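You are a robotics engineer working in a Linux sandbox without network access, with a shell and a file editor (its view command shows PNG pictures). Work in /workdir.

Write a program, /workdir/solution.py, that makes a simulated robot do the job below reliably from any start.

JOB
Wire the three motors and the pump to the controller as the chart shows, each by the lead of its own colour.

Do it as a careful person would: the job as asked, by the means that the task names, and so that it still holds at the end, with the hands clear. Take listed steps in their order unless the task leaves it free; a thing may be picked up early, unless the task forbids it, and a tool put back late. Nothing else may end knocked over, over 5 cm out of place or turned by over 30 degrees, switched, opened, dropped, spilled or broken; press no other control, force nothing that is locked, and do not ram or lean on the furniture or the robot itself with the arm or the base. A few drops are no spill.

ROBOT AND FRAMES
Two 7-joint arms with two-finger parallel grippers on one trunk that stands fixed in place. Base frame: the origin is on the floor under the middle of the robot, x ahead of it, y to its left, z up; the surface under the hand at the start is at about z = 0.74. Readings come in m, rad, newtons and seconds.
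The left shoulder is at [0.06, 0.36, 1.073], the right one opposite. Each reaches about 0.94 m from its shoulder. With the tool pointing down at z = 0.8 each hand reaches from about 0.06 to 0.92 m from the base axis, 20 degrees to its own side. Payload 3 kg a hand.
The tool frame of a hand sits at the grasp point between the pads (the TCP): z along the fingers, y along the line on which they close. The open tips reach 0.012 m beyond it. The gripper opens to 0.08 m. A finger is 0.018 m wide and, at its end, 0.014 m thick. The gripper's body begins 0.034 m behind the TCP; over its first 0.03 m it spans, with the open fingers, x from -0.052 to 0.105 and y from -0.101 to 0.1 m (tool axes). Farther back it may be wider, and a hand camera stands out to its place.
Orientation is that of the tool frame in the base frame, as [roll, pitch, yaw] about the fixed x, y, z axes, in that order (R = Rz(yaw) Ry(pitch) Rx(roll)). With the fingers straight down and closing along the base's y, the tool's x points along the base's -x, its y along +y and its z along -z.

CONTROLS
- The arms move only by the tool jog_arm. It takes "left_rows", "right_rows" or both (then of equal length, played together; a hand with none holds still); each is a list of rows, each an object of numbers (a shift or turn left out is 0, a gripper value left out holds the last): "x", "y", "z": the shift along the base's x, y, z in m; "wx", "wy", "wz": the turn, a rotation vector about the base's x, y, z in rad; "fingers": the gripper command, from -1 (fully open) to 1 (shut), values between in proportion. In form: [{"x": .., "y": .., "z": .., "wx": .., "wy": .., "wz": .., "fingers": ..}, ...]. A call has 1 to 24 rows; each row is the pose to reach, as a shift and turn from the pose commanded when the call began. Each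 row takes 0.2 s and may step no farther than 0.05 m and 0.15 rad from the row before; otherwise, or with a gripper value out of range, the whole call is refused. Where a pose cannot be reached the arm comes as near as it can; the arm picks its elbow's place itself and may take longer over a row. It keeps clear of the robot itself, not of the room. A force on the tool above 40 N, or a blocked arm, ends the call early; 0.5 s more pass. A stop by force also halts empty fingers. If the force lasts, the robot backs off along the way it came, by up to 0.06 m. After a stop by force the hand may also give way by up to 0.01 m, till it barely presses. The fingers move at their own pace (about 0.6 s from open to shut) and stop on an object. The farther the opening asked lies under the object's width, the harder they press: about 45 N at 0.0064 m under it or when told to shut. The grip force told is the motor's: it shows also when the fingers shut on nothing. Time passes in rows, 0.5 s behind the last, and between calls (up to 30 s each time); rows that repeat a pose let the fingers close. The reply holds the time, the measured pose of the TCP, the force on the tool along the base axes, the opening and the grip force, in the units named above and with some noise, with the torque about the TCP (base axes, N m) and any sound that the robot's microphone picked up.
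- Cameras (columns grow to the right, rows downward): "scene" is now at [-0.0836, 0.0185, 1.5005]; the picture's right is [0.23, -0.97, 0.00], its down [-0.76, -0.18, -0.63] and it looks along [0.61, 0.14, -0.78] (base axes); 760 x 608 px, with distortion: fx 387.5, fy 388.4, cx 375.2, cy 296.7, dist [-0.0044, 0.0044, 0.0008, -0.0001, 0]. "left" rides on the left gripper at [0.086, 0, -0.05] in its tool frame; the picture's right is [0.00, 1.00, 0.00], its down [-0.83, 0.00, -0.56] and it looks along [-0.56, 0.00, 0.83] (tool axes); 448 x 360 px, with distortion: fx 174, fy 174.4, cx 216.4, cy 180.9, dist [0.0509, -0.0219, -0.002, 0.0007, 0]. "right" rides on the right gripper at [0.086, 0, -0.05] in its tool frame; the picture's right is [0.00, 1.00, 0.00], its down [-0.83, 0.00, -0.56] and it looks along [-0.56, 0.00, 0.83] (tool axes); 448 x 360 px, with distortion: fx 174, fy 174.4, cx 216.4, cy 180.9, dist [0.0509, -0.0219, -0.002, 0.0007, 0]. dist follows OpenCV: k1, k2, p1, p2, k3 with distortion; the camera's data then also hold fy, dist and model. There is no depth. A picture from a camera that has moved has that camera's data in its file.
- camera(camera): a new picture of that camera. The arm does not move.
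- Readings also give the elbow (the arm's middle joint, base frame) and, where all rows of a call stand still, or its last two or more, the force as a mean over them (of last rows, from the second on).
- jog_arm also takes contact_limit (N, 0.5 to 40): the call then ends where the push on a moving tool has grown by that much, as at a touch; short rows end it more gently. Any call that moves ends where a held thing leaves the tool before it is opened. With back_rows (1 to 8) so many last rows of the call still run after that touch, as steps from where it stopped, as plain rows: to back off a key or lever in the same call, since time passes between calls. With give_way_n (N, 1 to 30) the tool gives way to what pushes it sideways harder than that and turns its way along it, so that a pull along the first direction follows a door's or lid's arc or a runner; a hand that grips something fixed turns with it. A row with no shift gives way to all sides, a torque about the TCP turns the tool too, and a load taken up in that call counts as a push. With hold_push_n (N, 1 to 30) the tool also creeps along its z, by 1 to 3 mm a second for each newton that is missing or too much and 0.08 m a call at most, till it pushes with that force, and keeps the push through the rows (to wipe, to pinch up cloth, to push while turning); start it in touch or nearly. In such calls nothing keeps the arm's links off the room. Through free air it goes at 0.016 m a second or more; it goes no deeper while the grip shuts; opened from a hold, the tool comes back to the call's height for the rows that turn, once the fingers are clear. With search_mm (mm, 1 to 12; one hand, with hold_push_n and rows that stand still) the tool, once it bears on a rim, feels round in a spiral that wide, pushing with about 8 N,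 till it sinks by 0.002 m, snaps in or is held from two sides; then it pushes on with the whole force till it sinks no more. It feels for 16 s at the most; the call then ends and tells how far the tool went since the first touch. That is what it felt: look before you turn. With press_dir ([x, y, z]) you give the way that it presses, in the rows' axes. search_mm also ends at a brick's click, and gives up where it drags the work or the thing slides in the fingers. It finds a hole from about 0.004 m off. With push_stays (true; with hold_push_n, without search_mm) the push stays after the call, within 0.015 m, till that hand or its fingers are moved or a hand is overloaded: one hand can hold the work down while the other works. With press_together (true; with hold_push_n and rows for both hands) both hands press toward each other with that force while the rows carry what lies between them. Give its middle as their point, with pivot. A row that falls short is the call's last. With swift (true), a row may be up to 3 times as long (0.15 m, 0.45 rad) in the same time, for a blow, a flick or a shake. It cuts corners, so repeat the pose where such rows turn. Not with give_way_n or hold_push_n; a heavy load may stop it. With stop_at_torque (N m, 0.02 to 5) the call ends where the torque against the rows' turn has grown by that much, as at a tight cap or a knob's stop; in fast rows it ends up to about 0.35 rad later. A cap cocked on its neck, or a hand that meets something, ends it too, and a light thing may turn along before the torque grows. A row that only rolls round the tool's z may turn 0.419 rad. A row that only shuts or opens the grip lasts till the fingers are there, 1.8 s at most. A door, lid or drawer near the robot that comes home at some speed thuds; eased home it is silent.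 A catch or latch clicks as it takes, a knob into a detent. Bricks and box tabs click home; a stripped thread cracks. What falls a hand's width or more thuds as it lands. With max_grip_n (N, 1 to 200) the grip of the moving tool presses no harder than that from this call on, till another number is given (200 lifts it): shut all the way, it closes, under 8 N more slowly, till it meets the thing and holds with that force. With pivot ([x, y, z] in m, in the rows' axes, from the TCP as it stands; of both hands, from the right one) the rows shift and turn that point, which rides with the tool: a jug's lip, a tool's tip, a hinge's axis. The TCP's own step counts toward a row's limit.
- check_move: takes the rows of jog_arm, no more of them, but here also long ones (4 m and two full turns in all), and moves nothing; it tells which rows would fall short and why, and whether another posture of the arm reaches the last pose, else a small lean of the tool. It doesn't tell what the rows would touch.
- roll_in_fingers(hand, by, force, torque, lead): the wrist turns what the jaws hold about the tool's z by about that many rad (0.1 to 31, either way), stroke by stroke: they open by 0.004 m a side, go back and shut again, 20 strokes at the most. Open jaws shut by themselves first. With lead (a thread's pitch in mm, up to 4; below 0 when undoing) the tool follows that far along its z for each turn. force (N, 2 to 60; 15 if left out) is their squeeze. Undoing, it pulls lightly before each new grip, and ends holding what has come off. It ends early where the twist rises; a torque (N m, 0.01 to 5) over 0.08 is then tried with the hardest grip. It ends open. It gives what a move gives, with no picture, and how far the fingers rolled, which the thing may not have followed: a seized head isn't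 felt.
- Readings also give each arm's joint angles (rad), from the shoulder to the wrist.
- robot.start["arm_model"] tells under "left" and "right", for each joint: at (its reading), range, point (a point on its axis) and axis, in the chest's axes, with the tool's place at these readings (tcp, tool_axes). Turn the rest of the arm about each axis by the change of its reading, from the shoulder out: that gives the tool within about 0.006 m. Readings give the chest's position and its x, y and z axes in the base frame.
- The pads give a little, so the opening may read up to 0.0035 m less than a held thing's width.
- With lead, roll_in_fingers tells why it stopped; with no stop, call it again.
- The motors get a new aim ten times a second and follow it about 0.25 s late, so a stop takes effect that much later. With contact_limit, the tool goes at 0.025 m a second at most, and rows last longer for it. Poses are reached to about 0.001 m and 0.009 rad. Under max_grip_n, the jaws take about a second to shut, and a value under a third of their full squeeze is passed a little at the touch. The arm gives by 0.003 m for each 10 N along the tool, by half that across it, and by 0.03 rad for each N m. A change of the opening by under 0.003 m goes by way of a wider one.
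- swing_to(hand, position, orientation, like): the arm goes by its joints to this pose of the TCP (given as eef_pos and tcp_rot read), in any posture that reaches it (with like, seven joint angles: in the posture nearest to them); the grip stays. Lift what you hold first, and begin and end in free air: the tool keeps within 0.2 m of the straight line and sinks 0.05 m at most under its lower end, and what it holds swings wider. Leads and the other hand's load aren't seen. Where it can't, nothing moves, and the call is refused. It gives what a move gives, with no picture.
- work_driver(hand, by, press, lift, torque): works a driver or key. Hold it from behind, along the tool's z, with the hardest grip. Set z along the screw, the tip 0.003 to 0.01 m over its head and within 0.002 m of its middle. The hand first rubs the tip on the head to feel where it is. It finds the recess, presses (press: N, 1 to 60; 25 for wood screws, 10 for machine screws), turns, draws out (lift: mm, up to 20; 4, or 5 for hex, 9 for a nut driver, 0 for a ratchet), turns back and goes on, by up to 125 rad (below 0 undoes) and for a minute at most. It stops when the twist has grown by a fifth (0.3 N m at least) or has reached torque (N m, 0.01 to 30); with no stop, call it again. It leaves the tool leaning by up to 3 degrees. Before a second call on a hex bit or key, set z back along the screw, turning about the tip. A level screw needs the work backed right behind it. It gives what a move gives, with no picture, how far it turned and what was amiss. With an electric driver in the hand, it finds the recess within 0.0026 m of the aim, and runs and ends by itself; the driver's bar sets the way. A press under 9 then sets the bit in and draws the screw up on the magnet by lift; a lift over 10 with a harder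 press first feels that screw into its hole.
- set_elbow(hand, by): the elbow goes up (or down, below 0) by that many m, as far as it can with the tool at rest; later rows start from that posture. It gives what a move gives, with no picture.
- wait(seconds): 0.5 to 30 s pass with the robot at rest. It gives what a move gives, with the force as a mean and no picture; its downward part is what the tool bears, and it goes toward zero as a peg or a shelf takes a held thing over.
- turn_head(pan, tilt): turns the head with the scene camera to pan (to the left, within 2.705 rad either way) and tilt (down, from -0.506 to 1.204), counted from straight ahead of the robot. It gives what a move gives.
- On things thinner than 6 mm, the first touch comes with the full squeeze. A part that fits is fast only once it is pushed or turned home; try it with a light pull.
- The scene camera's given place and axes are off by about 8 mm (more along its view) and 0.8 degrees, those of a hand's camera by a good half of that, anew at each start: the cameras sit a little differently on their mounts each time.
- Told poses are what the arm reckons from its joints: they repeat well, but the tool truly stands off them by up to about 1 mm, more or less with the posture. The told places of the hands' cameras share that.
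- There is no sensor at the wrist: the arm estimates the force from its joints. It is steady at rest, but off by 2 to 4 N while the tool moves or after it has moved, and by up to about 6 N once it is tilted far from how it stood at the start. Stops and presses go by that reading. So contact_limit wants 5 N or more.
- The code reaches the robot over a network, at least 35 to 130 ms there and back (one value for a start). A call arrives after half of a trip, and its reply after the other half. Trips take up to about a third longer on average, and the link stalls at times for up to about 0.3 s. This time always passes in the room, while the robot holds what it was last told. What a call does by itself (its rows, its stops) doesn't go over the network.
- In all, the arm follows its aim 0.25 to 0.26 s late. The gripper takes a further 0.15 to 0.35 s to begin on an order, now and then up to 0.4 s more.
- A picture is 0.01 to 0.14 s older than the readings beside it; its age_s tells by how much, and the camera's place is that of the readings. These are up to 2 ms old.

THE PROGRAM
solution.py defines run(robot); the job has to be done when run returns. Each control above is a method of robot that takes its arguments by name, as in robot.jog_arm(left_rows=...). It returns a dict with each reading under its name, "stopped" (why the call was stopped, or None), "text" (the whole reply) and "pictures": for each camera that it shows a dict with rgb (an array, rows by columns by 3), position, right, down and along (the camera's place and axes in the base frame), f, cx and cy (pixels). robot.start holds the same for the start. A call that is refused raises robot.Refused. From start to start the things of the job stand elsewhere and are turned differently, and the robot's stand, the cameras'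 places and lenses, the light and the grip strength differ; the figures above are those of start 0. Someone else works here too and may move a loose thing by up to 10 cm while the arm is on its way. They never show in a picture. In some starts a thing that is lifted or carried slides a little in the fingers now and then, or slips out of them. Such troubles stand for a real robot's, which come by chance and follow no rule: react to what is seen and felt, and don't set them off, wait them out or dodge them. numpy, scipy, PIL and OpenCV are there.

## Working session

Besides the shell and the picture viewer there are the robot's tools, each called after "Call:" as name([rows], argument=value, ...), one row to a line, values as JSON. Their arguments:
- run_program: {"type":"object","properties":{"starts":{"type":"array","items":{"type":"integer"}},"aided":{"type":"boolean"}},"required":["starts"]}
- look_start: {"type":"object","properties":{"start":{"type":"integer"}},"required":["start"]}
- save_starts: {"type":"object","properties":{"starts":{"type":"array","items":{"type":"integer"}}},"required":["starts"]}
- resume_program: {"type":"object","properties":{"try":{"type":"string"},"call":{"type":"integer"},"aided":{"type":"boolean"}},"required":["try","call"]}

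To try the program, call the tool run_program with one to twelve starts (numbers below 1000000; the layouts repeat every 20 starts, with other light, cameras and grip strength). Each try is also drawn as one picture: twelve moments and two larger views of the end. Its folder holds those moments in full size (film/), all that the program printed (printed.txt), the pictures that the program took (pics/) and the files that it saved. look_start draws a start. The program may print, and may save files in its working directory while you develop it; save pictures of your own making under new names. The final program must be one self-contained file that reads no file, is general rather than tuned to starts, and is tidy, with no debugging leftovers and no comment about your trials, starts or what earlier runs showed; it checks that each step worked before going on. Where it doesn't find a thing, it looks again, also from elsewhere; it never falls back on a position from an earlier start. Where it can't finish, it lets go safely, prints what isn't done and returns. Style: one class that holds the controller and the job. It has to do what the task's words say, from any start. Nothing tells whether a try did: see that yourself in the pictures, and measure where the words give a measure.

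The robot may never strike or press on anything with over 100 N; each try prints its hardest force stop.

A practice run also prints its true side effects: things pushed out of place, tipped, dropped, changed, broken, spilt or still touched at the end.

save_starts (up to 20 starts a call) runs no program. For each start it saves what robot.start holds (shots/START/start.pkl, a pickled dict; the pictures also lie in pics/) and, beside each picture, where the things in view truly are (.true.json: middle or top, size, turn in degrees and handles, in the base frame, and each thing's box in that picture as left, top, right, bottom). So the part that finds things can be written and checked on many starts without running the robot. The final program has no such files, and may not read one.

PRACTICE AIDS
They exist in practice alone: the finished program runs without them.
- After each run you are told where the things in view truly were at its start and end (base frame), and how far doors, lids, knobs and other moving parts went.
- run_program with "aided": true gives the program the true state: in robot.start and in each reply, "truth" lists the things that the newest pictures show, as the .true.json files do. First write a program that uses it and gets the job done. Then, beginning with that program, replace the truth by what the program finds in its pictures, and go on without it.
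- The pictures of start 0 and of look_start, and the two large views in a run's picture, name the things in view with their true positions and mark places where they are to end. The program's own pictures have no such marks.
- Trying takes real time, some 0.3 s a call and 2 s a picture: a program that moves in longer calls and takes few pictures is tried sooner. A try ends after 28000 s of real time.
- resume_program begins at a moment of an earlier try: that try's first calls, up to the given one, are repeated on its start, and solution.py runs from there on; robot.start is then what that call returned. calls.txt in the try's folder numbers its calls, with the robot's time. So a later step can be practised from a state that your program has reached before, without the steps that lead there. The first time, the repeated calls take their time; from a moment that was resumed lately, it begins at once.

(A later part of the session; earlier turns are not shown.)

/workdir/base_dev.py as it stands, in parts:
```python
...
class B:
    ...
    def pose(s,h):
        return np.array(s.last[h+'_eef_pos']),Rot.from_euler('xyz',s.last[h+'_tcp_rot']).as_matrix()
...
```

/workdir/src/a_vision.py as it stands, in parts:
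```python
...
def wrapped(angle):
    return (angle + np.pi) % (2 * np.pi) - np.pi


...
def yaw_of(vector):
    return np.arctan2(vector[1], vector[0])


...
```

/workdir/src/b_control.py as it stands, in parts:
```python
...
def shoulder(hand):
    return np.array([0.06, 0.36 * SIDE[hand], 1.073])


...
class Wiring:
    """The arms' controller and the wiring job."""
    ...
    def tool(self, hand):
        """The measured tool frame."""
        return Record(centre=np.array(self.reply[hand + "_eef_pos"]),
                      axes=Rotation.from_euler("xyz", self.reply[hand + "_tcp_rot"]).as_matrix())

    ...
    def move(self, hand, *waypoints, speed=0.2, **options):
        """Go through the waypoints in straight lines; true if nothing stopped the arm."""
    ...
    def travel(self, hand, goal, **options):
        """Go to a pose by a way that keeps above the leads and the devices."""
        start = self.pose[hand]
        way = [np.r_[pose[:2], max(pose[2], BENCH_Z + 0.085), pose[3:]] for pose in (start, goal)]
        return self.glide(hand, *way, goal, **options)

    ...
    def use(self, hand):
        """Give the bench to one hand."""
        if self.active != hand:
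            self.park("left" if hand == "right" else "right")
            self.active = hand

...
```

View /workdir/v/z.png

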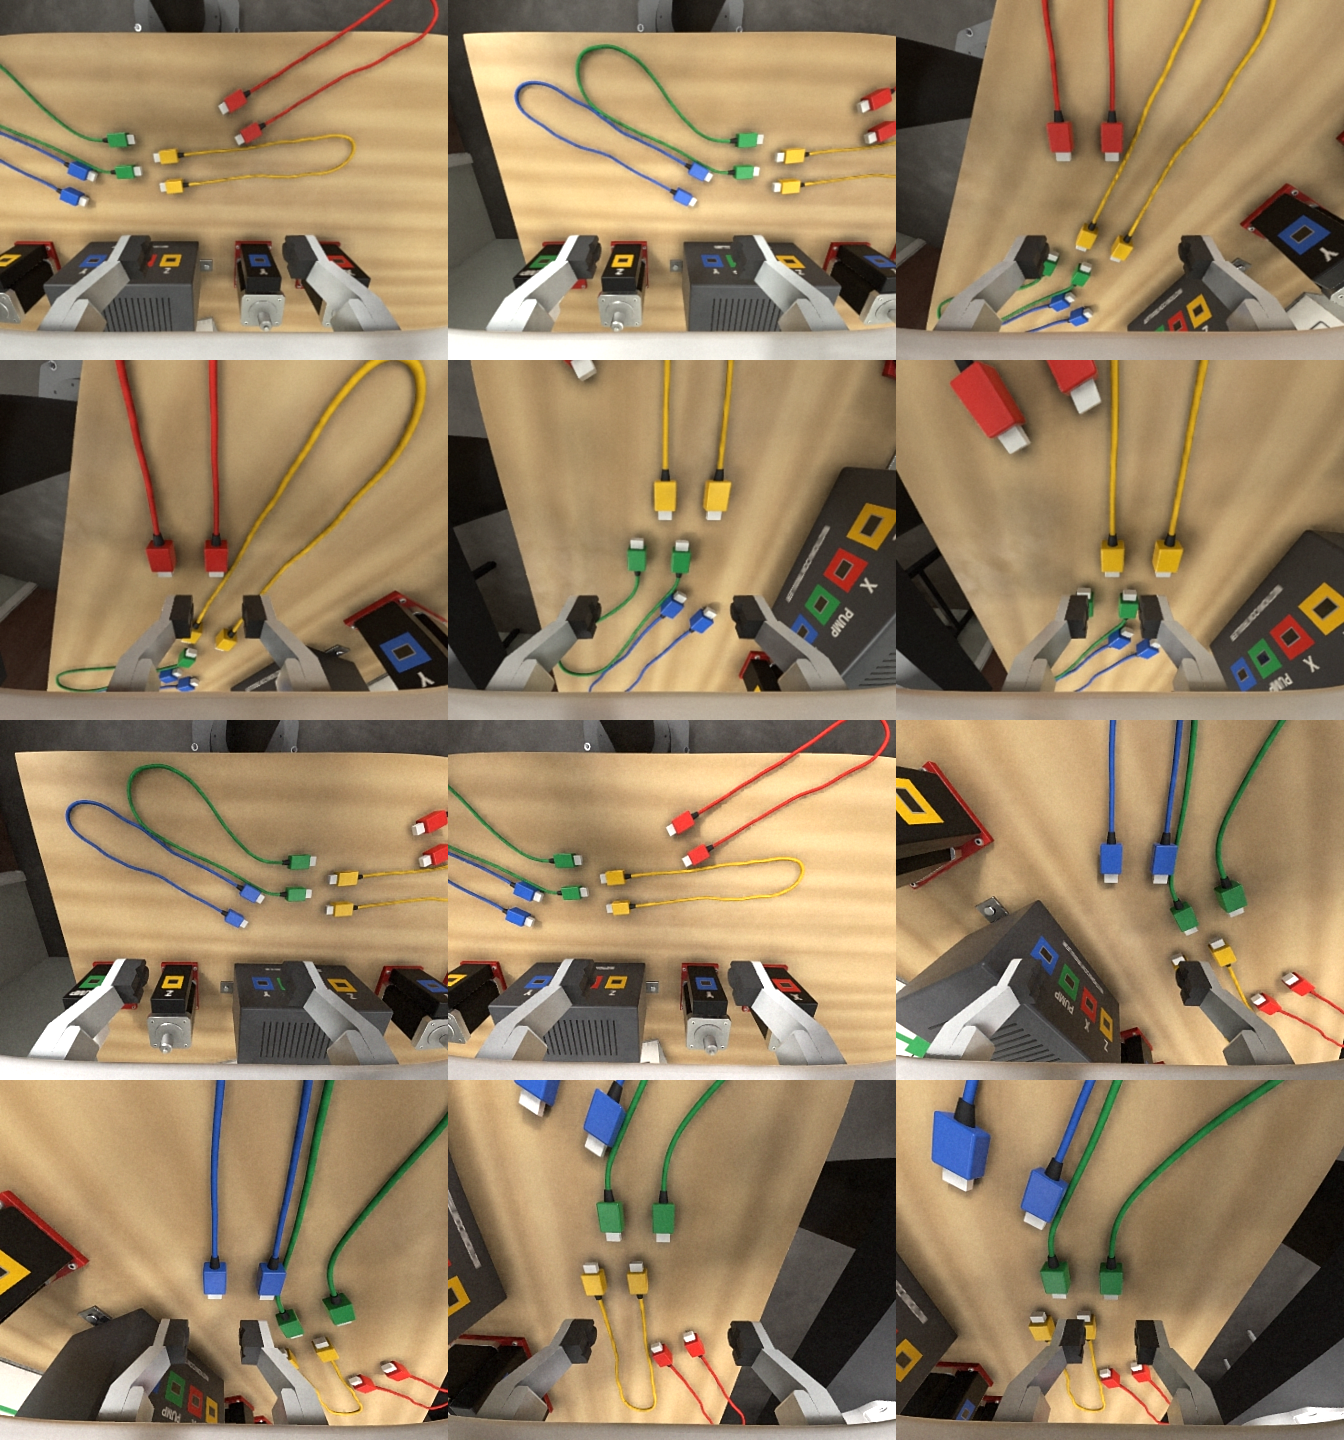

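```bash
cd /workdir && cat > src/x_wrist.py <<'EOF'


def run(robot):
    np.set_printoptions(precision=3,suppress=True,linewidth=200)
    w=Wiring(robot); w.use('right'); h='right'
    for x,y in ((.45,.0),(.45,.2),(.55,.1),(.65,.0),(.55,-.1),(.6,.18)):
        w.travel(h,np.array([x,y,.86,-.6,0]))
        p=w.pose[h]
        rows=[dict(z=-.1,wz=-.1*k) for k in range(1,21)]
        r=robot.check_move(right_rows=rows)
        if x==.45 and y==0: print({k:v for k,v in r.items() if k!='truth'})
        mid=yaw_of(p[:3]-shoulder(h))+.785
        print(x,y,'model',mid-2.85,r['text'][:330].replace('\n',' / '))
        for yaw in np.arange(-1,-2.7,-.2):
            ok=w.move(h,np.array([x,y,.86,yaw,0]))
            t=w.tool(h);e=wrapped(yaw_of(-t.axes[:,0])-yaw)
            if not ok or abs(e)>.02: print('  stop',yaw,e,w.reply['stopped'],w.reply['right_joint angles'],w.reply['right_elbow']);break
        else: print('  all',w.reply['right_joint angles'],w.reply['right_elbow'])
    print(' '*2500)
EOF
cat src/a_vision.py src/b_control.py src/x_wrist.py > solution.py
```

```text
(no output)
```

Call:
run_program(starts=[6], aided=true)

```text
start 6: the program ran to its end; ended at 31 s after 25 calls; force stops 0; side effects: none; picture: runs/009_start6/film.png
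truly, at the start (base frame, m): red lead middle [0.547, 0.169, 0.742]; red plug middle [0.547, 0.026, 0.747], turned -171.0 degrees; red plug middle [0.591, 0.033, 0.747], turned -171.0 degrees; blue lead middle [0.733, -0.224, 0.742]; blue plug middle [0.679, -0.092, 0.747], turned 13.0 degrees; blue plug middle [0.722, -0.081, 0.747], turned 13.0 degrees; yellow lead middle [0.737, 0.311, 0.742]; yellow plug middle [0.69, 0.176, 0.747], turned 170.0 degrees; yellow plug middle [0.733, 0.168, 0.747], turned 170.0 degrees; green lead middle [0.579, -0.172, 0.742]; green plug middle [0.59, -0.029, 0.747], turned -13.0 degrees; green plug middle [0.633, -0.039, 0.747], turned -13.0 degrees
truly, at the end (base frame, m): red lead middle [0.547, 0.169, 0.742]; red plug middle [0.547, 0.026, 0.747], turned -171.0 degrees; red plug middle [0.591, 0.033, 0.747], turned -171.0 degrees; blue lead middle [0.733, -0.224, 0.742]; blue plug middle [0.679, -0.092, 0.747], turned 13.0 degrees; blue plug middle [0.722, -0.081, 0.747], turned 13.0 degrees; yellow lead middle [0.737, 0.311, 0.742]; yellow plug middle [0.69, 0.176, 0.747], turned 170.0 degrees; yellow plug middle [0.733, 0.168, 0.747], turned 170.0 degrees; green lead middle [0.579, -0.172, 0.742]; green plug middle [0.59, -0.029, 0.747], turned -13.0 degrees; green plug middle [0.633, -0.039, 0.747], turned -13.0 degrees
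```

```bash
cd /workdir && cut -c1-1500 runs/009_start6/printed.txt | sed 's/  *$//'
```

```text
{'stopped': None, 'text': 'right hand would fall short: row 17, 18, 19, 20 (row 17: joint 7 at its end (1 is at the shoulder); short by 0.0 m and 0.14 rad; another posture of the arm reaches the last pose)', 'right hand would fall short': 'row 17, 18, 19, 20 (row 17: joint 7 at its end (1 is at the shoulder); short by 0.0 m and 0.14 rad; another posture of the arm reaches the last pose)', 'pictures': {}}
0.45 0.0 model -1.3189736016940234 right hand would fall short: row 17, 18, 19, 20 (row 17: joint 7 at its end (1 is at the shoulder); short by 0.0 m and 0.14 rad; another posture of the arm reaches the last pose)
  stop -2.1999999999999997 0.04840734641020639 None [2.093, 1.452, -1.511, 2.176, 1.506, 1.454, 2.073] [-0.0253, -0.0461, 1.1061]
0.45 0.2 model -1.102413761022873 right hand would fall short: row 13, 14, 15, 16, 17, 18, 19, 20 (row 13: joint 7 at its end (1 is at the shoulder); short by 0.001 m and 0.122 rad; another posture of the arm reaches the last pose)
  stop -1.0 0.04540734641020672 None [1.904, 1.454, -1.457, 1.576, 1.454, 1.457, 1.297] [0.0339, -0.0359, 1.1011]
0.55 0.1 model -1.3115976520081827 right hand would fall short: row 15, 16, 17, 18, 19, 20 (row 15: joint 7 at its end (1 is at the shoulder); short by 0.0 m and 0.087 rad; another posture of the arm reaches the last pose)
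  stop -1.0 0.04940734641020672 None [1.728, 1.461, -1.468, 1.623, 1.468, 1.463, 1.066] [0.092, -0.036, 1.099]
0.65 0.0 model -1.5170883306985177 right hand would fall short: row 17, 18, 19, 20 (row 17: joint 7 at its end (1 is at the shoulder); short by 0.0 m and 0.122 rad; another posture of the arm reaches the last pose)
  stop -1.0 0.04540734641020672 None [1.456, 1.421, -1.422, 1.529, 1.412, 1.433, 0.904] [0.177, -0.0571, 1.1079]
0.55 -0.1 model -1.5764794924552097 right hand would fall short: row 19, 20 (row 19: joint 7 at its end (1 is at the shoulder); short by 0.0 m and 0.052 rad; another posture of the arm reaches the last pose)
  stop -1.0 0.04840734641020683 None [1.766, 1.361, -1.466, 2.093, 1.436, 1.377, 0.649] [0.08, -0.0389, 1.1299]
0.6 0.18 model -1.2797407447833504 right hand would fall short: row 13, 14, 15, 16, 17, 18, 19, 20 (row 13: joint 7 at its end (1 is at the shoulder); short by 0.0 m and 0.14 rad; another posture of the arm reaches the last pose)
  stop -1.0 0.04840734641020683 None [1.424, 1.454, -1.381, 1.093, 1.379, 1.459, 1.306] [0.1859, -0.0599, 1.0951]
```

```bash
cd /workdir && diff <(cat base_dev.py) runs/007_start6/solution.py | grep '^>' | cut -c3-220 | head -70; sed 's/  *$//' runs/007_start6/printed.txt | cut -c1-170 | head -30
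```

```text
import io,contextlib
def run(robot):
    b=B(robot);h='left';rad=np.radians
    def q(*a,**k):
        with contextlib.redirect_stdout(io.StringIO()): r=b.move(*a,**k)
        if r['stopped']: print('   stop',r['stopped'][:80])
        return r
    def get(near):
        t=[x for x in robot.camera(camera=h)['truth'] if x['name']=='red plug']
        return min(t,key=lambda x:np.linalg.norm(np.array(x['centre'])-near))
    t=min([x for x in robot.start['truth'] if x['name']=='red plug'],key=lambda x:x['centre'][0])
    sel=0 if t['centre'][1]<.05 else 1
    q('right',[.35,-.5,1.0],tool())
    home=np.array(t['centre']);ny=rad(t['yaw']+90)
    q(h,home+[0,0,.05],tool(ny),fingers=.2);q(h,home+[0,0,.01],step=.015);q(h,fingers=1)
    q(h,home+[0,0,.02]);home=home+[-.02,-.03,0];q(h,home+[0,0,.02]);q(h,home+[0,0,.0105]);q(h,fingers=.2);q(h,home+[0,0,.05])
    trials=[[(0,.3,.0115),(0,.55,.0115),(0,.55,.009),(12,0,.0115),(-12,.3,.0105),(12,.55,.009),(-12,.55,.009),(22,0,.0115),(22,.55,.009),(-22,.55,.009)],
            [(70,.5,.002),(-70,.5,.002),(55,.5,.002),(-55,.5,.002),(40,.5,.002),(-40,.5,.002),(28,.5,.002),(-28,.5,.002),(40,0,.004),(60,0,.004)]][sel]
    c=home
    for al,tilt,zt in trials:
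        t=get(c);c=np.array(t['centre']);ny=rad(t['yaw']+90)
        if t['foot_top_z'][1]>.7565: print('on side');break
        yaw=ny+rad(90-al); R=tool(yaw,tilt)
        fw=np.array([np.cos(yaw),np.sin(yaw),0]);ax=np.array([np.cos(ny),np.sin(ny),0])
        low=.012*np.sin(tilt)-.009*np.cos(tilt)
        P=c+(ax*.004 if zt<.005 and abs(al)<50 else 0)-fw*((low+.003) if tilt else 0);P[2]=.74+zt+.012*np.cos(tilt)+.009*np.sin(tilt)
        op=-.3 if zt<.005 else 0
        q(h,P+[0,0,.035],R,fingers=op)
        q(h,P,R,step=.012,contact_limit=8)
        t1=get(c)
        r=q(h,fingers=1,max_grip_n=15)
        o=r[h+'_opening']
        D=np.r_[(home-c)[:2],.015]
        r=q(h,P+D,hold=3)
        t2=get(c)
        print(al,tilt,zt,'open',o,r[h+'_opening'],'down',(np.array(t1['centre'])-c)*1e3,'lift',(np.array(t2['centre'])-c-D)*1e3,t2['yaw']-t['yaw'],t2['tilt'],round(np.ptp(t2['foot_top_z']),3))
        q(h,P+D-[0,0,.0145]);q(h,fingers=op);q(h,P+D+[0,0,.03])
    print(' '*2500)
0 0.3 0.0115 open 0.023 0.023 down [0. 0. 0.] lift [0. 0. 0.] 0.0 90 0.014
0 0.55 0.0115 open 0.023 0.023 down [0. 0. 0.] lift [ 0. -1.  0.] 1.0 90 0.014
0 0.55 0.009 open 0.0234 0.0234 down [1. 0. 0.] lift [ 3.  0. -1.] -1.0 87 0.016
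12 0 0.0115 open 0.023 0.023 down [0. 0. 0.] lift [-3.  0.  0.] 348.0 90 0.015
-12 0.3 0.0105 open 0.023 0.023 down [0. 0. 0.] lift [2. 0. 0.] -348.0 90 0.014
12 0.55 0.009 open 0.0234 0.0234 down [0. 0. 0.] lift [ 4. -1. -1.] 348.0 90 0.014
-12 0.55 0.009 open 0.023 0.023 down [0. 0. 0.] lift [ 4.  1. -1.] 12.0 89 0.014
22 0 0.0115 open 0.0278 0.0278 down [0. 0. 0.] lift [ 0. -1.  0.] -1.0 90 0.014
22 0.55 0.009 open 0.0282 0.0282 down [0. 0. 0.] lift [-1.  0.  0.] 2.0 90 0.014
-22 0.55 0.009 open 0.023 0.023 down [0. 1. 1.] lift [7. 5. 0.] 20.0 90 0.014
```

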